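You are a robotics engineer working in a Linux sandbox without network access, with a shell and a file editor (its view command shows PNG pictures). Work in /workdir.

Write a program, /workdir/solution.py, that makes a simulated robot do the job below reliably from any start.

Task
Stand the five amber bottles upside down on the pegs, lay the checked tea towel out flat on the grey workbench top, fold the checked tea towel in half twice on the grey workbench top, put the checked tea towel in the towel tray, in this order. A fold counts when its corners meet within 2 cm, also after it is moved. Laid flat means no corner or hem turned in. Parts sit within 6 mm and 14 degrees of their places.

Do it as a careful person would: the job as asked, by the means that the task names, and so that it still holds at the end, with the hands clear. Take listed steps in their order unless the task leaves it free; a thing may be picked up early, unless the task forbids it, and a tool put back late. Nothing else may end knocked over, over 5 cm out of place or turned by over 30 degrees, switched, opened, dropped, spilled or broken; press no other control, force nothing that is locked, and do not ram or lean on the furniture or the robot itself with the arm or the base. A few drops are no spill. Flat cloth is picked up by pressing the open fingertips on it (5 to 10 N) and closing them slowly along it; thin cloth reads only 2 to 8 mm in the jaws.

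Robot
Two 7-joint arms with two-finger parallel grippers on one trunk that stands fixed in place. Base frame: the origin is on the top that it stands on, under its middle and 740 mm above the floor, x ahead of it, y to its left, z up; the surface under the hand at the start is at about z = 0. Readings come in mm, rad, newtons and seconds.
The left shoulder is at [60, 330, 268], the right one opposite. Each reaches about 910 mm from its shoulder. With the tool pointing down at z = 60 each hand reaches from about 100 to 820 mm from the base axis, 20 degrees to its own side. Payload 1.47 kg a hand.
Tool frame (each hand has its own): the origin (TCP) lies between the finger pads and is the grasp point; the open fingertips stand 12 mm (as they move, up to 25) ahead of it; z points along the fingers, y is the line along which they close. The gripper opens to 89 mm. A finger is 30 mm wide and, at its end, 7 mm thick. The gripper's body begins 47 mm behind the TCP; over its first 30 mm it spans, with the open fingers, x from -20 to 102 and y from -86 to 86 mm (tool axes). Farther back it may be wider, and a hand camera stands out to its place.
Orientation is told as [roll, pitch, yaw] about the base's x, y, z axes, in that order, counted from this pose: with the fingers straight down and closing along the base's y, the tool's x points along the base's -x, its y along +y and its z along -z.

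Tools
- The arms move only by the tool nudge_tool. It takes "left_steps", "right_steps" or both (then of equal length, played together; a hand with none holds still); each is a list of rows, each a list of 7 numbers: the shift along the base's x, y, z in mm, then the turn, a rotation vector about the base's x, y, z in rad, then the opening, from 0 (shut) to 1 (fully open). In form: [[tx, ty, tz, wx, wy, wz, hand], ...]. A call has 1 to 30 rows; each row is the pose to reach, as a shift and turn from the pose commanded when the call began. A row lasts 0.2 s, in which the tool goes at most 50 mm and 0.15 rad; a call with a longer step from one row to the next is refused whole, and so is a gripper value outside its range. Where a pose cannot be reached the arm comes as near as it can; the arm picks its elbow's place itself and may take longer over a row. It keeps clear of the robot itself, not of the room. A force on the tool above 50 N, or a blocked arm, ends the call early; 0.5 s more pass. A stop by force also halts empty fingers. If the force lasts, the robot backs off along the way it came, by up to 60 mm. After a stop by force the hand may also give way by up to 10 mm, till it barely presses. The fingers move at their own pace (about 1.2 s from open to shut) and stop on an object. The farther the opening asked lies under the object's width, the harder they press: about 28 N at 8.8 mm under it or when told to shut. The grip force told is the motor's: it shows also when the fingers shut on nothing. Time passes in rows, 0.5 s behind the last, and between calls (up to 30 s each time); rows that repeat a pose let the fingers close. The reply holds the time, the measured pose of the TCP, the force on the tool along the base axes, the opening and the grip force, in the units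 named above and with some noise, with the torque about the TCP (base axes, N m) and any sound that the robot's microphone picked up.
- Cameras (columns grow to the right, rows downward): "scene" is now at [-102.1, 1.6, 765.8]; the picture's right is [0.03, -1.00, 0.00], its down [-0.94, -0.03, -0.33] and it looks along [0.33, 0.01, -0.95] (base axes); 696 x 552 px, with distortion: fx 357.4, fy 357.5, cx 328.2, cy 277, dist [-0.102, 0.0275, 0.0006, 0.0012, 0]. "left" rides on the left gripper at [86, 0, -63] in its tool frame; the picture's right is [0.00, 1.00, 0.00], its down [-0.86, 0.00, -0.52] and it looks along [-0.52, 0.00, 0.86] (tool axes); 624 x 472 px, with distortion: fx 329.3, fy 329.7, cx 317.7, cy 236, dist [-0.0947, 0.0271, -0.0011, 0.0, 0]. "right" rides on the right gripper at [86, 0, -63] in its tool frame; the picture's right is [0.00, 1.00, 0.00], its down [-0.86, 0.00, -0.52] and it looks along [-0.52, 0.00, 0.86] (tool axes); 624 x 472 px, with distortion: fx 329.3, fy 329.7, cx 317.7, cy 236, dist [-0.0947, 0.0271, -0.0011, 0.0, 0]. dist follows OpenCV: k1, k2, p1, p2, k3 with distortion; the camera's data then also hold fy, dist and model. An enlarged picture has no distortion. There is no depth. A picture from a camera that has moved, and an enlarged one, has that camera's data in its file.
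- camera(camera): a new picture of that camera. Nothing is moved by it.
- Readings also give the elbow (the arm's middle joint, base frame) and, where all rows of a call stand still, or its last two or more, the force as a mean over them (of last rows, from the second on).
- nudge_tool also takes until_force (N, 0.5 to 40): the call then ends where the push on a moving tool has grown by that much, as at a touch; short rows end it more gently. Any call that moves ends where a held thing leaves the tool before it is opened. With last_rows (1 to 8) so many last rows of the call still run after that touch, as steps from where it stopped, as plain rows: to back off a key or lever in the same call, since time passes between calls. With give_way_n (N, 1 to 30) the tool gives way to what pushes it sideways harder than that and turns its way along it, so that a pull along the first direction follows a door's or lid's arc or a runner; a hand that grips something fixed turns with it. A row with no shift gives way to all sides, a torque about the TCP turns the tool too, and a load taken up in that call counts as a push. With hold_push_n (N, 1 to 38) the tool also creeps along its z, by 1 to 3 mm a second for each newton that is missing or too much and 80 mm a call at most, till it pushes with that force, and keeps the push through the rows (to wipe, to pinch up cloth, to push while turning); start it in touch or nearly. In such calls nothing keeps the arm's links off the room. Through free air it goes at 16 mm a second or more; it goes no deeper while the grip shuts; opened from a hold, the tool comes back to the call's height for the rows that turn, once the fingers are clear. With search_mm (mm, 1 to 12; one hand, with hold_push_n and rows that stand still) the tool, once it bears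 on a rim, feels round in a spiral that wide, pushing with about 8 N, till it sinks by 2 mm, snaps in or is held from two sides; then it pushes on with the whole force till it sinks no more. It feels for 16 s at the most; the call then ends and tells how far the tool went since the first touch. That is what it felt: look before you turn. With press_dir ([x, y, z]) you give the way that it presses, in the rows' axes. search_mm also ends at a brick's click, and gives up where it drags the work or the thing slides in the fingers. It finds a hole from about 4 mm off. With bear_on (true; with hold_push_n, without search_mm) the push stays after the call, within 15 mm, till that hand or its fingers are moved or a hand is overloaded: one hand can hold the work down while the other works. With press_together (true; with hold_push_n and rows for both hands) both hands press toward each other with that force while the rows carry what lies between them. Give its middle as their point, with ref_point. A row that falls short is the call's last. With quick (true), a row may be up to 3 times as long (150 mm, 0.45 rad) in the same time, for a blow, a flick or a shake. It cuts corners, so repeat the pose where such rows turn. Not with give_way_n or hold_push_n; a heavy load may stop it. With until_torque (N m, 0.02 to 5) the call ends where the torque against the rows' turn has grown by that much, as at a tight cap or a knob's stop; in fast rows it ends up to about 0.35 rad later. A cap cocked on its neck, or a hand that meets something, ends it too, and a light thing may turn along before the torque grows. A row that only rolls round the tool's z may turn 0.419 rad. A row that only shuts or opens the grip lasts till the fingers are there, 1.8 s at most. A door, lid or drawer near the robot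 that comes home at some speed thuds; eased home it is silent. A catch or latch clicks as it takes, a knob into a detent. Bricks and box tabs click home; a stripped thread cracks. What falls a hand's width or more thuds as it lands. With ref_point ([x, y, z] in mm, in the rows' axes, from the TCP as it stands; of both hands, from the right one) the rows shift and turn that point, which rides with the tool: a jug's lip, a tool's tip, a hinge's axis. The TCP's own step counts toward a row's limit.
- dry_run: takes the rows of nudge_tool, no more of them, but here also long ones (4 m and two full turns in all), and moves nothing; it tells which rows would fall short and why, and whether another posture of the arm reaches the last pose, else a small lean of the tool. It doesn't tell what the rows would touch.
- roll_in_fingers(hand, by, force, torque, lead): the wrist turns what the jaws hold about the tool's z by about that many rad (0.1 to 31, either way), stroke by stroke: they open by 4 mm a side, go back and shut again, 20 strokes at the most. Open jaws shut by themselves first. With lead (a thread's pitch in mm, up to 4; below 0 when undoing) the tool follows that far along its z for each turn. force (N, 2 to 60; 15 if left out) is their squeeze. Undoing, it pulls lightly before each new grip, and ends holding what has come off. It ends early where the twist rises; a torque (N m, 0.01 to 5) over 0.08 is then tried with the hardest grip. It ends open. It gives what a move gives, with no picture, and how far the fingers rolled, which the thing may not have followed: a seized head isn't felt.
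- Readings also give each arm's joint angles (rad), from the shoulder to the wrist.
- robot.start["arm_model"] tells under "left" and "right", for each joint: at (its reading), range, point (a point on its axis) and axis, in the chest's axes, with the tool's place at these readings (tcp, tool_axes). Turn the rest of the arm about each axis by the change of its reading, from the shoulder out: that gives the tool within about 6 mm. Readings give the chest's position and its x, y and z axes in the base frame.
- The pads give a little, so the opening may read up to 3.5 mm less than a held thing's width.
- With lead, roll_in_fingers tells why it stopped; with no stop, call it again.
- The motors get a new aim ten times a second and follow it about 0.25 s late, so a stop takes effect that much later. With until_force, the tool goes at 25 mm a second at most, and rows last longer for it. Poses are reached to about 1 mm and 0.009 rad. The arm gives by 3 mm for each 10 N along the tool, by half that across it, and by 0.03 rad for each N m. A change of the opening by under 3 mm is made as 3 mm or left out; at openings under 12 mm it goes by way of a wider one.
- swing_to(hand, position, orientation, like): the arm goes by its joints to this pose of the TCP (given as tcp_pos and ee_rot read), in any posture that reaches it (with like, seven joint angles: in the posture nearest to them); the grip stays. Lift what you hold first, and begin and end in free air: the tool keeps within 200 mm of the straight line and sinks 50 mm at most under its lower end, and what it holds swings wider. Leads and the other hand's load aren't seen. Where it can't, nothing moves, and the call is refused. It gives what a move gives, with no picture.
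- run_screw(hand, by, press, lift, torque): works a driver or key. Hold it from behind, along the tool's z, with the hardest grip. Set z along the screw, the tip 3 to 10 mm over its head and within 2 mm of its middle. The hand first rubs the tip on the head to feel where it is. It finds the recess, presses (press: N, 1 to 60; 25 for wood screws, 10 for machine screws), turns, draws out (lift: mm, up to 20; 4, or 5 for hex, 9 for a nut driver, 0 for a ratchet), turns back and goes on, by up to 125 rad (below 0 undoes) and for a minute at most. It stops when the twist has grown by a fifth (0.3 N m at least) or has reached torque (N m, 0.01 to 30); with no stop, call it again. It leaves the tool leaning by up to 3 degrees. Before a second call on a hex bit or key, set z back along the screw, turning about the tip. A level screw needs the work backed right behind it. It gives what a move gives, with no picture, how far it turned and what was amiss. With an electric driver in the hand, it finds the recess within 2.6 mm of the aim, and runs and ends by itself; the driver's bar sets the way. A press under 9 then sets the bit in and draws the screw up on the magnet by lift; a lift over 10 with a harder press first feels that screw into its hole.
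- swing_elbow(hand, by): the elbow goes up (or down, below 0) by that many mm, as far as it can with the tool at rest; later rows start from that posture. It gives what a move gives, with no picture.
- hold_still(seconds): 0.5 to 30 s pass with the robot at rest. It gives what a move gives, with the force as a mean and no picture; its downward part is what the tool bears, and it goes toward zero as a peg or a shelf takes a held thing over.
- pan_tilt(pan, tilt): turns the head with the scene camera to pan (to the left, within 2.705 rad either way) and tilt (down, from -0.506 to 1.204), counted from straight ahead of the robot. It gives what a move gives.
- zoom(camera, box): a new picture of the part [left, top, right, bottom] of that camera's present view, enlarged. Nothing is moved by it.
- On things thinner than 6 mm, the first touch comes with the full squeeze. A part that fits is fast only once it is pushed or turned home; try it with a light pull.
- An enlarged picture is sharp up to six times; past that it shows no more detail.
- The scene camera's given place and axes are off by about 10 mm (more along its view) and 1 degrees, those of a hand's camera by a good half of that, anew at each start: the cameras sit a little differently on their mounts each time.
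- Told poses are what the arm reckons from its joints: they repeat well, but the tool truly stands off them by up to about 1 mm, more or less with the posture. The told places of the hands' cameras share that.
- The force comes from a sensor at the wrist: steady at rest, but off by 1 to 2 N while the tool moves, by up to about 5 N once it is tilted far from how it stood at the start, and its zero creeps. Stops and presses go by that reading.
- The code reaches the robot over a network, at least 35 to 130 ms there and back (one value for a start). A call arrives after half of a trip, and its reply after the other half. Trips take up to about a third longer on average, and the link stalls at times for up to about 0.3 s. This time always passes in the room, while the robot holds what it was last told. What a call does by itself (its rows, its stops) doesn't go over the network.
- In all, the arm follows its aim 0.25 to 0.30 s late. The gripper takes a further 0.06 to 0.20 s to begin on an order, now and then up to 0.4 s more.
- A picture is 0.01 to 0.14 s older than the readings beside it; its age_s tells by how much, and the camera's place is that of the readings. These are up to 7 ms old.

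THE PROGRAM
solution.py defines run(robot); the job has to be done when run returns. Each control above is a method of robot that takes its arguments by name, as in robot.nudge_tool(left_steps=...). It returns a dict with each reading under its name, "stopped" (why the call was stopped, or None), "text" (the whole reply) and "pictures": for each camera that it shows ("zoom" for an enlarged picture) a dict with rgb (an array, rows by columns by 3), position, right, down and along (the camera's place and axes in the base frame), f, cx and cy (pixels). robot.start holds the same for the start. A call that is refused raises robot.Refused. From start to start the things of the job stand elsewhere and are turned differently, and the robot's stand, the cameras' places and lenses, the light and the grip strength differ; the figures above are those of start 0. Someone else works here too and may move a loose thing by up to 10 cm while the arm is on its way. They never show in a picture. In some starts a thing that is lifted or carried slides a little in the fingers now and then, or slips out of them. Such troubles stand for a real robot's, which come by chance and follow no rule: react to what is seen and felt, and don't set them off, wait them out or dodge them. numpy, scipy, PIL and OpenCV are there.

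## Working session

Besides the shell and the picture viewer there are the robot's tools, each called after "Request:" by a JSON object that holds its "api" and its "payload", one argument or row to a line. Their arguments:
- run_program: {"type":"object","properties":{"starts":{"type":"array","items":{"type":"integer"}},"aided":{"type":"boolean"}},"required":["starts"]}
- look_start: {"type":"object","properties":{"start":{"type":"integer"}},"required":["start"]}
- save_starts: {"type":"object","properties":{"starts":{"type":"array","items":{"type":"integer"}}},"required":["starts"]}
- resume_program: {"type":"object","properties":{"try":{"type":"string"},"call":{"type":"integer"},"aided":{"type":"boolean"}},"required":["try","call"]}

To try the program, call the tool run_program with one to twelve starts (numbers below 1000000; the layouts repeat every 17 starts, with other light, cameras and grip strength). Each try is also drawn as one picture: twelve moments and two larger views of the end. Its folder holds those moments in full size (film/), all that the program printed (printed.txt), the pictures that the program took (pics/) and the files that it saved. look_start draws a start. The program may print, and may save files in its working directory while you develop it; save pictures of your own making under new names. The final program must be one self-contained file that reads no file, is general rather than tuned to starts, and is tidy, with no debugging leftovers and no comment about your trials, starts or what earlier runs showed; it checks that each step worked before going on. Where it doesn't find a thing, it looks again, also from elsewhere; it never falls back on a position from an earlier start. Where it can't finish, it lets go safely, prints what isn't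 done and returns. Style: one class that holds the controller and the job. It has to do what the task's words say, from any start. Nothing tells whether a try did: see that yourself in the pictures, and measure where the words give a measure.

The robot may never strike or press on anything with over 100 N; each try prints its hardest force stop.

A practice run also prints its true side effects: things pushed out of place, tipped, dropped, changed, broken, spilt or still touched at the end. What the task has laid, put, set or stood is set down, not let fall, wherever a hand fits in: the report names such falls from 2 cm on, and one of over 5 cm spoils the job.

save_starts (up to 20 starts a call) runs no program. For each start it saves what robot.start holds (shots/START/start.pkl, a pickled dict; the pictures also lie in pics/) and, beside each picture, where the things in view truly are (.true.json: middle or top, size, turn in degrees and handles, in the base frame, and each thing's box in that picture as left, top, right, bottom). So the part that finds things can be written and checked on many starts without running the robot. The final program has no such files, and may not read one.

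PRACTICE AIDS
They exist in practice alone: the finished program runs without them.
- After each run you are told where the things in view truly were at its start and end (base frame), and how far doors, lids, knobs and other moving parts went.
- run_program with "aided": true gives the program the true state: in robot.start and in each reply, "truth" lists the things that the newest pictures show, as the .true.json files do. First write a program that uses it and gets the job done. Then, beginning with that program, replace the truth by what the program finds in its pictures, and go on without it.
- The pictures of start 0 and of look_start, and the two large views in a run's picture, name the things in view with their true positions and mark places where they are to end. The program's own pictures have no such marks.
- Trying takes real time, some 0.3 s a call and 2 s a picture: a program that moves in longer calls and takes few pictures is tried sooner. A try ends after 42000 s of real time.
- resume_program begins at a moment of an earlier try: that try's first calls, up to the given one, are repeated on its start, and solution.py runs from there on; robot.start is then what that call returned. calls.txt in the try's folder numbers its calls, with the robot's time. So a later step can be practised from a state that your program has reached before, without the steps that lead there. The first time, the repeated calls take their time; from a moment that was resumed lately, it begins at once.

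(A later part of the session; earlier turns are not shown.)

```bash
cd /workdir && sed -n 1,420p src/f_cloth.py
```

```text
    # ------------------------------------------------------------ handling cloth

    def abreast(self, middle, span, yaws, angle=0.0, tucks=0.0):
        """Poses for both hands on either side of a place, on a line along y turned by angle."""
        across = np.r_[toward(angle + PI / 2), 0] * span / 2
        return {hand: self.over(hand, middle + SIDE[hand] * across, yaw + angle, tuck=tuck)
                for hand, yaw, tuck in zip(HANDS, yaws, np.broadcast_to(tucks, 2))}

    def together(self, poses, step=25, rest=0):
        self.go(step, rest, **{hand: [pose[hand] for pose in poses] for hand in HANDS})

    def holds(self, *hands):
        return all(1.0 < self.gap(hand) < 20 and self.width[hand] == 0 for hand in hands)

    def pinch(self, **grasps):
        """Presses the open fingertips on the cloth at (place, yaw, opening) and closes them along it."""
        self.go(rest=1, **{hand: [self.over(hand, [*place, 160], yaw, width), (np.r_[place, finger_lead(width) + 22], tool_axes(yaw), None)]
                           for hand, (place, yaw, width) in grasps.items()})
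        self.attempt(9, options=dict(until_force=5), **{hand: [(np.r_[place, finger_lead(width) + 4], None, None)]
                                                        for hand, (place, yaw, width) in grasps.items()})
        shares = [1, 1, 1, 1, 2 / 3, 1 / 3, 0, 0]
        self.rows(dict(hold_push_n=7), **{hand: [[0] * 6 + [share * grasp[2]] for share in shares] for hand, grasp in grasps.items()})
        return self.holds(*grasps)

    def pinch_corner(self, hand, find):
        """Makes the best pinch that find offers and lifts it a little; looks and tries again where it slips."""
        tried = []
        for _ in range(3):
            choices = find(hand, tried)
            if not choices:
                return False
            _, place, yaw, width = min(choices, key=lambda choice: choice[0] + sum(norm(choice[1] - old) < 15 for old in tried))
            self.log("pinch", hand, place, yaw, width)  # DEV
            tried.append(place)
            self.ascend([hand], 160)
            if not (self.holds(OTHER[hand]) or self.attempt_swing(hand, self.over(hand, [*place, 220], yaw))):
                continue
            if self.pinch(**{hand: (place, yaw, width)}) and self.attempt(25, **{hand: [self.raised(hand, 50)]}) and self.holds(hand):
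                return True
            self.let_go([hand], 60)
            self.park([hand])
        return False

    def let_go(self, hands, width):
        self.rows(**{hand: [[*(-back * self.pose(hand)[1][:, 2]), 0, 0, 0, width] for back in (0, 0, 10, 35, 75)] for hand in hands})

    def put_down(self):
        """Lets go of the towel; the hand that holds it higher first draws it onto the lane."""
        holder = max((hand for hand in HANDS if self.holds(hand)), key=lambda hand: self.place(hand)[2], default=None)
        for hand in HANDS:
            if hand != holder:
                self.let_go([hand], 50)
                self.park([hand])
        if holder:
            self.ascend([holder], 220)
            self.attempt(30, **{holder: [self.over(holder, [x, self.lane, z], PI) for x, z in ((430, 260), (300, 70))]})
            self.let_go([holder], 50)

    def stretch(self, most):
        """Draws the hands apart till the cloth between them is taut; returns their distance."""
        self.raise_elbow(*HANDS)
        across = self.place("left") - self.place("right")
        shifts = 6 * np.arange(1, np.clip((most - norm(across)) / 12 + 1, 2, 30))
        self.rows(dict(until_force=3), **{hand: [[*(SIDE[hand] * shift * unit(across)), 0, 0, 0, 0] for shift in shifts] for hand in HANDS})
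        if not self.holds(*HANDS):
            raise RuntimeError("the towel slipped out")
        return norm(self.place("left") - self.place("right"))

    def hem_poses(self, places, tilts, width, angle=0.0, under=0):
        """Both hands closing along x with their fingertips at these places, tilted back toward the robot.

        With under = 1 the places are those of the outer fingers' tips."""
        poses = {}
        for hand, tilt in zip(places, np.broadcast_to(tilts, 2)):
            yaw, *splays = self.stance[hand]
            splay = np.interp(places[hand][0], [330, 450], splays)
            frame = turn(UP * angle) @ turn([0, tilt, 0])
            axes = frame @ turn([-SIDE[hand] * splay, 0, 0]) @ tool_axes(yaw)
            back = finger_lead(width) * axes[:, 2] - 15 * np.sin(splay) * frame[:, 2] + under * width / 2 * frame[:, 0]
            poses[hand] = (places[hand] - back, axes, width)
        return poses

    def hem_way(self, way, width=0, under=0):
        """Poses along a way of (x or both hands' x, z, tilt), each hand at its own y; near its base it tilts back more."""
        poses = []
        for x, z, tilt in way:
            places = {hand: np.array([own, self.sides[hand], z]) for hand, own in zip(HANDS, np.broadcast_to(x, 2))}
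            least = np.interp([norm(places[hand][:2] - BASE[hand]) for hand in HANDS], [230, 262, 340, 420], [0.14, 0, -0.25, -0.5])
            poses.append(self.hem_poses(places, np.maximum(tilt, least), width, 0.0, under))
        return poses

    def slide(self, places, shifts):
        """Presses the fingertips on the cloth at these places and moves it by the shifts."""
        self.together([self.hem_poses({hand: np.r_[places[hand], z] for hand in HANDS}, 0, 16) for z in (90, 8)], 35, 1)
        count = int(max(norm(shift) for shift in shifts.values()) / 8) + 2
        shares = np.r_[np.zeros(4), np.linspace(0, 1, min(count, 24))[1:], 1]
        self.rows(dict(hold_push_n=5, press_dir=[0, 0, -1]),
                  **{hand: [[*(share * shifts[hand]), 0, 0, 0, 0, 16] for share in shares] for hand in HANDS})
        self.together([{hand: self.raised(hand, 110) for hand in HANDS}], 30)

    def push_out(self, towel, stance, overhang, span, offset=0.0):
        """Slides the towel till its far edge overhangs the bench, ready for hands so far apart about an offset from
        that edge's middle; returns the towel's corners as they lie then."""
        self.stance = stance
        for hand in HANDS:
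            self.swing(hand, self.hem_poses({hand: np.array([self.edge - 30, self.lane + SIDE[hand] * 190, 210])}, 0, 16)[hand])
        for last in (False, False, True):
            corners = fit_sheet(towel)[0]
            middle = corners[1:3, 1].mean()
            self.sides = {hand: middle + offset + SIDE[hand] * span / 2 for hand in HANDS}
            hems = {hand: rim(towel, y, 1) for hand, y in self.sides.items()}
            aside = np.clip(middle, self.lane - 12, self.lane + 12) - middle
            self.log("push", np.array(list(hems.values())) - self.edge, aside)  # DEV
            if last or abs(aside) < 10 and all(abs(self.edge + overhang - x) < 5 for x in hems.values()):
                return corners
            inside = np.clip(list(self.sides.values()), self.right_bound + 20, self.left_bound() - 24)
            self.slide({hand: np.array([min(hems[hand], self.edge) - 55, y]) for hand, y in zip(HANDS, inside)},
                       {hand: np.array([self.edge + overhang - hems[hand], aside]) for hand in HANDS})
            towel = self.watch_towel()

    def take_hem(self):
        """Scoops up the edge of the cloth that overhangs the bench and grips it by its faces."""
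        edge = self.edge
        self.together(self.hem_way([(edge + 22, 120, 0.3), (edge + 38, 30, 0.6)], 80, 1), 35, 1)
        self.peek("above")  # DEV
        self.together(self.hem_way([(edge + x, z, 0.6) for x, z in ((38, -26), (8, -25), (4, -9), (0, 5))], 80, 1), 15, 1)
        self.together([self.hem_way([(edge, 5, 0.6)], width, 1)[0] for width in (64, 48, 36, 24, 12, 0, 0)], 15, 1)
        if not self.holds(*HANDS):
            self.drop_hem([20, 0, 30])
            raise RuntimeError("the towel's edge was missed")
        self.together(self.hem_way([(edge - 6, 30, 0.5)]), 15)
        before = {hand: self.place(hand)[1] for hand in HANDS}
        self.rows(dict(until_force=2), **{hand: [[0, SIDE[hand] * shift, 0, 0, 0, 0, 0] for shift in (2, 4, 6)] for hand in HANDS})
        self.sides = {hand: self.sides[hand] + self.place(hand)[1] - before[hand] - SIDE[hand] for hand in HANDS}
        self.peek("gripped")  # DEV

    def shift_sides(self, shift):
        self.sides = {hand: y + shift for hand, y in self.sides.items()}

    def drop_hem(self, away=None):
        """Opens the jaws a little and draws the fingers off the cloth, by default along themselves."""
        ways = {hand: -45 * self.pose(hand)[1][:, 2] if away is None else np.array(away) for hand in HANDS}
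        self.rows(**{hand: [[*(share * way), 0, 0, 0, 22] for share in (0, 0, 0, 0.3, 0.6, 1)] for hand, way in ways.items()})
        self.ascend(HANDS, 180)

    # ------------------------------------------------------------ spreading the towel

    def take_trailing(self, hand):
        """The other hand trails the towel over the lane, and this one takes the corner that is dragged last."""
        holder, side = OTHER[hand], SIDE[hand]
        self.park([hand])
        for lower in (0, 0, 130, 240):
            way = [self.over(holder, [x, self.lane + side * y, z], -2.23 * side)
                   for x, y, z in ((235, 110, 560 - lower), (280, 80, 505 - lower), (575, -150, 280 - 0.8 * lower))]
            self.ascend([holder], 220)
            self.go(rest=5, **{holder: way[:1]})
            self.go(35, **{holder: way[1:]})
            if self.pinch_corner(hand, self.trailing_corner):
                return
        raise RuntimeError("no trailing corner was caught")

    def stretch_diagonal(self):
        """Lifts the towel by both hands and draws it taut; returns their distance."""
        span = np.clip(norm(self.place("left") - self.place("right")), 230, 380)
        self.together([{hand: self.raised(hand, 50) for hand in HANDS}, self.abreast([400, self.lane + 30, 380], span, (PI, PI))], 40)
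        return self.stretch(560)

    def lay_diagonal(self, span):
        """Lays down the two flaps that hang from the diagonal; returns the hand beside the better one and its length."""
        poses = [self.abreast([x, self.lane + 38, z], span - slack, (PI, PI))
                 for x, z, slack in ((200, 355, 12), (255, 285, 15), (335, 212, 20), (515, 100, 22))]
        self.together(poses[:1], 35, 4)
        self.together(poses[1:], 35)
        towel = self.watch_towel(290)
        flaps = [(doubt, hand, norm(tip - self.fingertips(hand)[:2])) for hand in HANDS
                 for doubt, tip, _ in flap_tips(towel, self.fingertips(hand)[:2]) if doubt < 3.2]
        self.log("lay", [(round(float(a), 1), b, int(c)) for a, b, c in flaps])  # DEV
        return min(flaps, default=(0, None, 0))[1:]

    def take_flap(self, hand):
        """The other hand leans aside, and this one lets go and takes the corner of the flap next to it."""
        holder = OTHER[hand]
        self.go(20, **{hand: [(self.place(hand) - [30, 12 * SIDE[hand], 15], None, None)]})
        self.let_go([hand], 54)
        axes = tool_axes(PI, 0.3 * toward(PI + 0.6 * SIDE[holder]))
        self.go(25, **{holder: [(self.fingertips(holder) - 15 * UP - 25 * axes[:, 2], axes, None)], hand: [self.raised(hand, 75)]})
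        return self.pinch_corner(hand, self.flap_corner) and self.holds(holder)

    def take_short_side(self, towel):
        """Takes trailing corners, hand after hand, till two opposite ones are held, and then the one next to either;
        returns the hands' yaws at which that short side hangs untwisted."""
        holder = "right" if towel["outline"][:, 1].mean() < self.lane + 200 else "left"
        if not self.pinch_corner(holder, self.loose_corner):
            raise RuntimeError("the towel could not be picked up")
        for rounds in range(6):
            self.take_trailing(OTHER[holder])
            span = self.stretch_diagonal()
            self.log("diagonal", span)  # DEV
            better, length = self.lay_diagonal(span) if span > 0.8 * TOWEL_LENGTH else (None, 0)
            if length < (160 if rounds else UPPER_FLAP):
                self.let_go([holder], 54)
                holder = OTHER[holder]
            elif self.take_flap(OTHER[better]):
                return [SIDE[hand] * (PI + np.copysign(0.8, length - UPPER_FLAP) if hand == better else 0.25) for hand in HANDS]
            else:
                holder = better
        raise RuntimeError("the corners of a short side were not caught")

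    def spread(self, towel):
        """Hangs the towel from the corners of a short side and draws it in over the bench's far edge."""
        def clear_of_rack(x, y, z, tuck):
            eased = [yaw if abs(yaw) < 1 else np.interp(x, [220, 320], [np.copysign(PI, yaw), yaw]) for yaw in yaws]
            for up in range(0, 130, 6):
                poses = self.abreast([x, y, z + up], span, eased, tucks=tuck)
                if all(clearance(*pose[:2], 30, self.rack, self.standing(), False) > 8 for pose in poses.values()):
                    break
            return poses

        yaws = self.take_short_side(towel)
        self.together([{hand: self.raised(hand, 110) for hand in HANDS}, self.abreast([540, self.lane, 440], 176, yaws)], 35)
        span = max(176, self.stretch(300) - 8)
        self.log("short", span)  # DEV
        self.peek("short")  # DEV
        end = min(self.lane, max(185 - span / 2, self.right_bound + 15 + span / 2))
        way = [(570, self.lane, 330, 0), (400, self.lane, 170, 0.2), *np.linspace((300, self.lane, 125, 0.3), (200, end, 85, 0.2), 5),
               (175, end, 68, 0.15), (150, end, 50, 0.1)]
        self.together([clear_of_rack(*step) for step in way], 30)
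        self.raise_elbow(*HANDS)
        self.let_go(HANDS, 30)
        self.together([clear_of_rack(240, end, 190, 0), self.abreast([330, self.lane, 230], 300, yaws)], 45)

    def spread_again(self, towel):
        """Takes the towel by the faces of its far hem and draws it in once more, which leaves no corner creased."""
        self.push_out(towel, WIDE, 15, TOWEL_WIDTH - 52)
        self.take_hem()
        self.shift_sides(self.lane - np.mean(list(self.sides.values())))
        self.together(self.hem_way([(480, 200, 0.1), (470, 400, -0.25), (545, 445, -0.45), (590, 420, -0.5)]), 35, 4)
        self.peek("hang")  # DEV
        way = self.hem_way([(590, 330, -0.4), (400, 160, 0.1), (300, 105, 0.3), (200, 66, 0.55)])
        ends = [self.hem_way([(self.edge - TOWEL_LENGTH + 14, 34, (0.7, tilt))])[0] for tilt in (0.7, 0.6, 0.5, 0.4)]
        free = [end for end in ends if clearance(*end["right"], self.rack, self.standing(), False) > 28]
        self.together(way + (free or ends[-1:])[:1], 30, 1)
        self.peek("drawn")  # DEV
        self.drop_hem([-8, 0, 40])
        self.together([self.abreast([330, self.lane, 230], 300, (PI / 2, -PI / 2))], 45)

    # ------------------------------------------------------------ folding and stowing it

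    def fold_over(self, towel, stance, span, offset, flush):
        """Takes the towel by its far side and turns that over onto the near side, flush with the edges at these hands."""
        corners = self.push_out(towel, stance, 16, span, offset)
        height = (corners[1:3, 0].mean() - corners[::3, 0].mean()) / 2 + (8 if len(flush) > 1 else -17)
        insets = {hand: corner[1] - self.sides[hand] for hand, corner in zip(HANDS, corners[2:0:-1])}
        depths = np.array([np.interp(self.sides[hand], corners[1:3, 1], corners[1:3, 0]) - self.edge for hand in HANDS])
        self.take_hem()
        self.together(self.hem_way([(self.edge + 2, 100, 0.3), (self.edge + 22, height, 0.1)]), 20, 1)
        lower = self.watch_towel()
        near = np.array([rim(lower, self.sides[hand], -1) for hand in HANDS])
        rise = lower["outline"][np.abs(lower["outline"][:, 0] - near.mean() - 38) < 12, 1]
        shift = np.mean([SIDE[hand] * (SIDE[hand] * rise).max() - insets[hand] - self.sides[hand] for hand in flush])
        self.log("aim", near, depths, shift)  # DEV
        self.shift_sides(np.clip(shift, -30, 30))
        x = near + np.clip(depths, 8, 24) + 4
        way = [(x + 195, 212, 0.05), (x + 120, 138, -0.05), (x + 55, 88, -0.15), (x + 12, 32, -0.25), (x, 16, -0.25)]
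        self.together(self.hem_way([step for step in way if step[1] < height + 10]), 18, 1)
        self.peek("over")  # DEV
        self.drop_hem()

    def fold_across(self, towel):
        self.fold_over(towel, WIDE, TOWEL_WIDTH - 52, 0, HANDS)

    def press_along(self, way):
        """Lowers the open fingertips onto the cloth at the first of these poses, and takes it along through the others."""
        def above(poses, up):
            return {hand: (place + up * UP, axes, width) for hand, (place, axes, width) in poses.items()}

        for hand, pose in above(way[0], 186).items():
            self.swing(hand, pose)
        self.go(35, 1, **{hand: [above(way[0], up)[hand] for up in (56, 0)] for hand in way[0]})
        self.attempt(25, options=dict(hold_push_n=5, press_dir=[0, 0, -1]), **{hand: [poses[hand] for poses in way[:1] * 3 + way + way[-1:]] for hand in way[0]})
        self.peek("turned")  # DEV
        self.attempt(30, **{hand: [self.raised(hand, 20)] for hand in way[0]})
        self.ascend(way[0], 130)

    def turn_towel(self, towel):
        """Turns the doubled towel on the bench, by a hand near each short side, till those face along x."""
        def poses(angle, middle):
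            return {hand: (np.r_[middle + SIDE[hand] * (TOWEL_WIDTH / 2 - 31) * toward(angle + PI / 2), finger_lead(80) + 7],
                           tool_axes(angle + SIDE[hand] * PI / 2), 80) for hand in HANDS}

        def inside(angle, middle):
            """The nearest middle at which the corners keep clear of the edge and the rack."""
            reach = np.abs([toward(angle), toward(angle + PI / 2)]).T @ [TOWEL_LENGTH / 4, TOWEL_WIDTH / 2]
            return np.array([min(middle[0], self.edge - 5 - reach[0]), max(middle[1], self.right_bound + 10 + reach[1])])

        corners = fit_sheet(towel)[0]
        axis = max(corners[2] + corners[3] - corners[0] - corners[1], corners[0] + corners[3] - corners[1] - corners[2], key=norm)
        start, middle = (heading(axis) + PI / 4) % PI - 3 * PI / 4, corners.mean(0)
        steps = np.linspace([start, *middle], [-PI / 2, middle[0], self.lane], 25)[1:]
        self.press_along([poses(start, middle)] + [poses(step[0], inside(step[0], step[1:])) for step in steps])
        self.go(left=[self.over("left", [500, self.lane + 170, 270], PI / 2)], right=[self.over("right", [330, self.lane - 170, 250], -PI / 2)])

    def fold_along(self, towel):
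        self.hems_out = False
        self.fold_over(towel, NARROW, 162, -3, ["left"])

    def spin_towel(self, towel):
        """Turns the folded towel on the bench, by one hand on its middle, till its open side faces the far edge."""
        middle = fit_sheet(towel)[0].mean(0)
        shift = [min(middle[0], self.edge - 145), self.lane] - middle
        self.press_along([{"left": (np.r_[middle + min(3 * share, 1) * shift, finger_lead(80) + 10], tool_axes(0.1 + share * PI), 80)}
                          for share in np.linspace(0, 1, 25)])
        self.hems_out = True

    def stow(self, towel):
        """Takes the folded towel by all layers of its open side and lays it down in the tray."""
        if not self.hems_out:
            self.spin_towel(towel)
            towel = self.find_towel()
        self.return_tray(towel["outline"][:, 1].max() + 14)
        middle = self.push_out(self.watch_towel(), NARROW, 20, 162, -3)[:, 1].mean()
        self.take_hem()
        self.together(self.hem_way([(self.edge - 28, 90, 0.4), (self.edge - 73, 185, 0.2)]), 25)

        def over_tray(along, z):
            centre, angle = self.tray[:2], self.tray[2]
            places = {hand: np.r_[centre + along * toward(angle) + (self.sides[hand] - middle) * toward(angle + PI / 2), z] for hand in HANDS}
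            return self.hem_poses(places, (np.interp(places["left"][0], [210, 300, 380], [0.65, 0.4, 0.3]), 0.15), 0, angle)
        self.together([over_tray(-95, 185)], 30, 3)
        self.peek("hang3")  # DEV
        self.together([over_tray(*step) for step in ((-95, 155), (-65, 125), (-20, 92), (70, 38), (108, 22))], 18, 1)
        self.peek("down")  # DEV
        self.drop_hem()
        self.go(right=[self.over("right", [430, self.tray[1] - 220, 250], -PI / 2)], left=[self.over("left", [420, self.tray[1] + 180, 250], -PI / 2)])
```

```bash
cd /workdir && cat src/a_geo.py src/b_arm.py
```

```text
"""Stands five bottles on the pegs of a draining rack, then spreads, folds and stows a checked tea towel.

Lengths are in mm, angles in rad, and places in the robot's base frame.
"""
import cv2
import numpy as np
from scipy import ndimage
from scipy.optimize import least_squares
from scipy.spatial.transform import Rotation

PI = np.pi
UP = np.array([0.0, 0.0, 1.0])
HANDS = ("left", "right")
SIDE = {"left": 1, "right": -1}
OTHER = {"left": "right", "right": "left"}
BASE = {"left": np.array([60.0, 330.0]), "right": np.array([60.0, -330.0])}
DOWN = np.diag([-1.0, 1.0, -1.0])
OPEN, ASTRIDE = 88.8, 42.0
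BASE_RADIUS = 65.0
WIDE = {"left": (PI / 2, 0.0, 0.0), "right": (-PI / 2, -0.14, 0.0)}
NARROW = {"left": (-PI / 2, 0.15, 0.15), "right": (-PI / 2, 0.38, 0.38)}
CRUMPLED, ROUGH, FLAT, HALVED, TURNED, QUARTERED, STOWED = range(7)

BOTTLE_LENGTH, BOTTLE_RADIUS, LIP_RADIUS, NECK_RADIUS = 92.0, 17.8, 10.2, 8.7
PEG_LENGTH, PEG_RADIUS, PEG_PITCH = 56.0, 3.5, 52.0
BOARD_HEIGHT = 8.7
TRAY_SIZE, TRAY_HEIGHT = np.array([310.0, 250.0]), 25.0
TOWEL_LENGTH, TOWEL_WIDTH = 455.0, 314.0
LANE_WIDTH, UPPER_FLAP = 412.0, 215.0
PLAN_ORIGIN, PLAN_SIZE = np.array([0.0, -600.0]), (660, 1300)
CAMERA_STEPS = [1, 1, 1, 0.004, 0.004, 0.004]
RACK_STEPS = [1, 1, 1, 0.01, 0.01, 0.01]


# ---------------------------------------------------------------- geometry

def unit(v):
    v = np.asarray(v, float)
    return v / np.maximum(np.linalg.norm(v, axis=-1, keepdims=True), 1e-9)


def norm(v):
    return np.linalg.norm(v, axis=-1)


def heading(v):
    return np.arctan2(v[1], v[0])


def toward(angle):
    return np.array([np.cos(angle), np.sin(angle)])


def wrap(angle):
    return (angle + PI) % (2 * PI) - PI


def turn(vector):
    return Rotation.from_rotvec(vector).as_matrix()


def turn_vector(matrix):
    return Rotation.from_matrix(matrix).as_rotvec()


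def tool_axes(yaw, lean=(0.0, 0.0)):
    """Fingers down, turned by yaw, then leaning so that they point along lean by its length."""
    return turn([lean[1], -lean[0], 0.0]) @ turn(UP * yaw) @ DOWN


def yaw_and_lean(axes):
    lean = unit(axes[:2, 2]) * np.arccos(np.clip(-axes[2, 2], -1, 1))
    return heading(-(tool_axes(0.0, lean) @ DOWN).T @ axes[:, 0]), lean


def finger_lead(width):
    """How far the fingertips stand ahead of the tool's centre at this opening."""
    return float(np.interp(width, [0, 40, 55, 70, 80, 89], [25, 24.5, 22.5, 19.3, 16, 12]))


def robust_fit(errors, guess, steps, widths=(3.0, 0.8)):
    """Least squares that gives less and less weight to outliers; steps are the unknowns' typical sizes."""
    guess, steps = np.asarray(guess, float), np.asarray(steps, float)
    x = np.full(len(guess), 100.0)
    for width in widths:
        x = least_squares(lambda x: errors(guess + (x - 100) * steps), x, loss="cauchy", f_scale=width,
                          diff_step=2e-3, max_nfev=30).x
    return guess + (x - 100) * steps


# ---------------------------------------------------------------- pictures

def corrected(view, error):
    """The view with its camera shifted and turned on its mount."""
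    mount = view["mount"]
    return dict(view, place=view["place"] + mount @ error[:3], axes=turn(mount @ error[3:]) @ view["axes"])


def project(view, points):
    q = (np.asarray(points, float) - view["place"]) @ view["axes"]
    x, y = [np.clip(q[..., i] / np.maximum(q[..., 2], 1.0), -2, 2) for i in (0, 1)]
    k1, k2, p1, p2, k3 = view["dist"]
    r = x * x + y * y
    gain = 1 + r * (k1 + r * (k2 + r * k3))
    return np.stack([x * gain + 2 * p1 * x * y + p2 * (r + 2 * x * x),
                     y * gain + 2 * p2 * x * y + p1 * (r + 2 * y * y)], -1) * view["focus"] + view["centre"]


def rays(view, pixels):
    flat = ((np.asarray(pixels, float) - view["centre"]) / view["focus"]).reshape(-1, 1, 2)
    xy = cv2.undistortPoints(flat, np.eye(3), view["dist"]).reshape(np.shape(pixels))
    return unit(np.concatenate([xy, np.ones_like(xy[..., :1])], -1) @ view["axes"].T)


def on_plane(view, pixels, z):
    ray = rays(view, pixels)
    return view["place"] + ray * (z - view["place"][2]) / np.minimum(ray[..., 2:], -0.02)


def in_picture(view, pixels, margin=0):
    return ((pixels >= margin) & (pixels <= np.array(view["rgb"].shape[1::-1]) - 1 - margin)).all(-1)


def sample(image, pixels):
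    return ndimage.map_coordinates(image, [pixels[..., 1], pixels[..., 0]], order=1, mode="nearest")


def signed_distance(mask):
    """Pixels to the mask's outline, negative inside."""
    mask = mask.astype(np.uint8)
    inside, outside = [cv2.distanceTransform(m, cv2.DIST_L2, 0) for m in (mask, 1 - mask)]
    return np.clip(np.where(mask > 0, 0.5 - inside, outside - 0.5), -200, 200)


def disc(radius):
    return cv2.getStructuringElement(cv2.MORPH_ELLIPSE, (2 * int(radius) + 1,) * 2)


def morph(mask, operation, radius):
    return cv2.morphologyEx(mask.astype(np.uint8), operation, disc(radius)) > 0


def blobs(mask, least):
    """The pixels (column, row) of each connected part with at least so many, the largest first."""
    count, labels, stats, _ = cv2.connectedComponentsWithStats(mask.astype(np.uint8))
    order = [i for i in 1 + np.argsort(-stats[1:count, 4]) if stats[i, 4] >= least]
    return [np.argwhere(labels == i)[:, ::-1].astype(float) for i in order]


def channels(rgb, blur=0.8):
    return cv2.split(cv2.GaussianBlur(rgb.astype(np.float32), (0, 0), blur) + 1.0)


def dark_mask(rgb):
    """Dark things, with their edges half way between them and what lies behind."""
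    light = np.maximum.reduce(channels(rgb, 0.7))
    return light < np.clip((cv2.erode(light, disc(3)) + cv2.dilate(light, disc(3))) / 2, 62, 112)


def peg_mask(rgb):
    r, g, b = channels(rgb, 0.7)
    green = (g - np.maximum(r, b)) / g
    return green > np.maximum(0.45 * cv2.dilate(green, disc(3)), 0.14)


def bottle_mask(rgb):
    r, g, b = channels(rgb, 1.2)
    dark = dark_mask(rgb)
    amber = dark & (r > 1.18 * g) & (r > g + 7) & (r - g > 1.6 * (g - b))
    return ndimage.binary_fill_holes(dark & morph(amber, cv2.MORPH_DILATE, 4))


def usual_grey(colours):
    """The middling colour of the bright, nearly grey ones among these."""
    colours = np.reshape(colours, (-1, 3)).astype(float)
    return np.median(colours[(np.ptp(colours, axis=1) < 0.3 * colours[:, 1]) & (colours[:, 1] > 60)], 0)


def tints(rgb, grey, blur=0.8):
    """How much redder than green, greener than blue and lighter each pixel is than the grey, as logarithms."""
    r, g, b = [np.log(channel / (level + 1)) for channel, level in zip(channels(rgb, blur), grey)]
    return r - g, g - b, g


def wood_mask(rgb, grey):
    red, yellow, light = tints(rgb, grey)
    return (red > 0.08) & (yellow > 0.17) & (yellow > 0.7 * red) & (light > -0.9)


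def finger_outline():
    """Points on the edges of the open fingers that the hand camera sees against the room, in tool axes."""
    y = OPEN / 2
    edges = [((10.6, y, 12), (-10.6, y, 12), 8), ((-14.6, y, 8), (-14.6, y, -12), 8),
             ((14.7, y + 7.8, 10), (14.7, y + 7.8, 1), 5), ((14.7, y + 8.9, -7), (14.7, y + 8.9, -16), 5),
             ((14.7, y + 3, 12.1), (14.7, y + 6, 12.1), 4)]
    points = np.vstack([np.linspace(*edge) for edge in edges])
    return np.vstack([points, points * [1, -1, 1]])


def fingertip_outline(eye):
    """Points on the outline of the open fingers' ends as seen from eye, all in tool axes."""
    points = []
    for side in (1, -1):
        corners = np.array([(way * x, side * (OPEN / 2 + y), z) for way in (1, -1) for y in (0, 7.25)
                            for x, z in ((11.9, 12), (14, 9.9), (14, -14))])
        across = np.linalg.svd([corners.mean(0) - eye])[2][1:]
        hull = corners[cv2.convexHull((1000 * unit(corners - eye) @ across.T).astype(np.float32), returnPoints=False).ravel()]
        points += [np.linspace(a, b, int(norm(a - b) / 3) + 2)[1:-1] for a, b in zip(hull, np.roll(hull, 1, 0)) if max(a[2], b[2]) > 0]
    points = np.vstack(points)
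    return points[(np.abs(points[:, 1]) < OPEN / 2 + 1) | (points[:, 2] > 9)]


def lathe_outline(eye, foot, axis, sides, ends):
    """Outline of a turned shape seen from eye; sides and ends are pairs of (distance along the axis, radius)."""
    along, radius = np.array(list(sides) + list(ends), float).T[:, :, None]
    middle = foot + along * axis
    across = unit(np.cross(axis, middle - eye))
    points = [middle[:-2] + sign * radius[:-2] * across[:-2] for sign in (1, -1)]
    for i, way in ((-2, -1), (-1, 1)):
        bulge = np.cross(axis, across[i]) * way * np.sign((middle[i] - eye) @ axis)
        points.append([middle[i] + radius[i] * (np.cos(a) * bulge + np.sin(a) * across[i]) for a in (-0.7, -0.35, 0, 0.35, 0.7)])
    return np.vstack(points)


def bottle_outline(eye, foot, axis, held=False):
    """A bottle's outline; of a held one only the part that stands clear of the fingers."""
    body = [(s, BOTTLE_RADIUS - 0.25) for s in np.linspace(36 if held else 5, 53, 6)]
    neck = [(77, NECK_RADIUS), (81, NECK_RADIUS), (87, LIP_RADIUS), (90, LIP_RADIUS)]
    points = lathe_outline(eye, foot, axis, body + neck, [(0.8, BOTTLE_RADIUS - 1), (BOTTLE_LENGTH - 0.4, LIP_RADIUS)])
    return np.delete(points, np.s_[-10:-5], 0) if held else points


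def peg_outline(eye, tip, axis):
    sides = [(s - PEG_LENGTH, PEG_RADIUS) for s in (4, 13, 22, 31, 40, 48)]
    return lathe_outline(eye, tip, axis, sides, [(-PEG_LENGTH, PEG_RADIUS), (-0.5, 1.2)])


def rack_frame(rack):
    """The five peg tips and the rack's axes (x along the row, z along the pegs) for (middle tip, yaw, lean)."""
    axes = turn([rack[5], -rack[4], 0.0]) @ turn(UP * rack[3])
    return rack[:3] + np.arange(-2, 3)[:, None] * PEG_PITCH * axes[:, 0], axes


def rack_block(rack):
    """The corners of the block that bears the pegs."""
    corners = [(x, y, z) for x in (-136, 136) for y in (-36, 36) for z in (-PEG_LENGTH - 30, -PEG_LENGTH)]
    return rack[:3] + corners @ rack_frame(rack)[1].T


def bottle_on_peg(rack, peg):
    """The foot and axis of a bottle that stands upside down on this peg."""
    tips, frame = rack_frame(rack)
    return tips[peg] + (BOTTLE_LENGTH - PEG_LENGTH) * frame[:, 2], -frame[:, 2]


# ---------------------------------------------------------------- the arm and the room that it needs

def arm_pose(arm, joints):
    """The tool's place and axes, and each joint's place and axis."""
    axes, shift, places, ways = np.eye(3), np.zeros(3), [], []
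    for point, axis, step in zip(arm["point"], arm["axis"], turn(arm["axis"] * (joints - arm["at"])[:, None])):
        places.append(axes @ point + shift)
        ways.append(axes @ axis)
        shift, axes = shift + axes @ (point - step @ point), axes @ step
    return axes @ arm["tcp"] + shift, axes @ arm["tool_axes"], np.array(places), np.array(ways)


def arm_follow(arm, joints, place, axes):
    """The nearest joint angles for a tool pose, and how far they miss it."""
    for _ in range(40):
        tcp, tool, places, ways = arm_pose(arm, joints)
        miss = np.r_[(place - tcp) / 300, turn_vector(axes @ tool.T)]
        if norm(miss) < 3e-3:
            break
        slope = np.vstack([np.cross(ways, tcp - places).T / 300, ways.T])
        step = slope.T @ np.linalg.solve(slope @ slope.T + 1e-3 * np.eye(6), miss)
        joints = joints + step * min(1.0, 0.2 / np.abs(step).max())
    return joints, 300 * norm(miss)


def elbow_room(arm, joints):
    """How many mm the upper arm keeps from the room behind the robot."""
    places, ways = arm_pose(arm, joints)[2:]
    return min(places[2, 0], places[3, 0] - 70 * abs(ways[3, 0])) + 157


def arm_margin(arm, joints):
    """Roughly how many mm a posture keeps from the joint limits, the arm's own column and the room behind it."""
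    tcp, tool, places, _ = arm_pose(arm, joints)
    limits = 300 * np.minimum(joints - arm["range"][:, 0], arm["range"][:, 1] - joints).min() - 15
    hand = np.vstack([tcp - np.outer([0, 100, 180, 250], tool[:, 2]), places[5]])
    column = np.minimum(*[segment_distance(hand, places[1], end).min() for end in (places[1] * [1, 1, 0], places[2])])
    return min(limits, column - 135, elbow_room(arm, joints) - 20)


def usual_posture(hand, place, axes):
    azimuth = heading(place[:2] - BASE[hand])
    twist = (yaw_and_lean(axes)[0] - azimuth) % (2 * PI) - PI
    return np.array([-SIDE[hand] * azimuth, -0.3, 0.0, 2.2, 0.0, 1.3, SIDE[hand] * twist])


def segment_distance(points, start, end):
    way = end - start
    share = np.clip((points - start) @ way / max(way @ way, 1e-9), 0, 1)
    return norm(points - start - share[..., None] * way)


def hand_balls(width):
    """Balls (x, y, z, radius) in tool axes that cover the hand; the first eighteen are the fingers."""
    y = width / 2
    fingers = [(x, side * (y + radius), z - back, radius) for x, z, radius in ((-11, 20, 4), (0, 9, 7), (11, 20, 4))
               for side in (1, -1) for back in (0, 18, 36)]
    pairs = [(0, max(y, 13) + 16, -38, 18), (0, max(y, 13) + 22, -62, 20), (0, 18, -62, 20), (0, 22, -105, 38), (0, 18, -140, 40),
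             (82, 8, -66, 20), (94, 8, -78, 20)]
    single = [(-45, 0, -115, 20), (50, 0, -105, 25), (0, 0, -190, 50), (0, 0, -250, 55)]
    return np.array(fingers + [(x, side * y, z, r) for x, y, z, r in pairs for side in (1, -1)] + single, float)


def clearance(place, axes, width, rack, bottles, cluttered=True):
    """The least gap between the hand and the rack, the bottles (foot, axis) and the top with what may lie on it."""
    balls = hand_balls(width)
    points = place + balls[:, :3] @ axes.T
    tips, frame = rack_frame(rack)
    block = np.abs((points - tips[2]) @ frame + [0, 0, PEG_LENGTH + 15]) - [135, 35, 15]
    gaps = [norm(np.maximum(block, 0))] + [segment_distance(points, t, t - PEG_LENGTH * frame[:, 2]) - PEG_RADIUS for t in tips]
    for foot, axis in bottles:
        gaps.append(segment_distance(points, foot + 8 * axis, foot + 52 * axis) - BOTTLE_RADIUS)
        gaps.append(segment_distance(points, foot + 60 * axis, foot + 88 * axis) - LIP_RADIUS)
    away = norm(points[:, None, :2] - np.array([*tips, *[foot for foot, _ in bottles]])[:, :2]).min(1)
    gaps = np.min(gaps, 0) - balls[:, 3]
    floor = points[:, 2] - balls[:, 3] - np.interp(away, [130, 190], [16, 70]) * cluttered
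    return min(gaps[:18].min() + 7, gaps[18:].min(), floor[18:].min())


def grasp_pose(foot, axis, tilt):
    """The hand over a lying bottle's foot, its fingers tilted toward the neck and its camera on that side."""
    axes = tool_axes(heading(axis) + PI, tilt * axis[:2])
    corner = foot + axis * (6 + 10 * np.tan(tilt)) - 9 * UP
    return corner - axes @ [-14.5, 0, 24.0], axes


def peg_pose(held, tip, along, approach):
    """The hand that stands a held bottle (foot and axis in tool axes) on a peg, pointing toward approach."""
    foot, axis = held
    ahead = np.r_[toward(approach), 0.0]
    across = unit(np.cross(along, ahead))
    closing = unit([0, 1, 0] - axis[1] * axis)
    axes = np.c_[-along, across, np.cross(-along, across)] @ np.c_[axis, closing, np.cross(axis, closing)].T
    return tip + along * (BOTTLE_LENGTH - PEG_LENGTH) - axes @ foot, axes


def arm_balls(arm, joints, width):
    """The places and radii of balls that cover the hand and the arm."""
    tcp, tool, places, _ = arm_pose(arm, joints)
    balls = hand_balls(width)
    links = [np.linspace(start, end, 6) for start, end in ((places[5], places[3]), (places[2], places[1]), (places[1], places[1] * [1, 1, 0]))]
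    return np.vstack([tcp + balls[:, :3] @ tool.T, *links]), np.r_[balls[:, 3], np.full(6, 55), np.full(12, 65)]


def arms_gap(arms, joints, widths):
    (left, left_radii), (right, right_radii) = [arm_balls(arms[hand], joints[hand], widths[hand]) for hand in HANDS]
    return (norm(left[:, None] - right) - left_radii[:, None] - right_radii).min()
```

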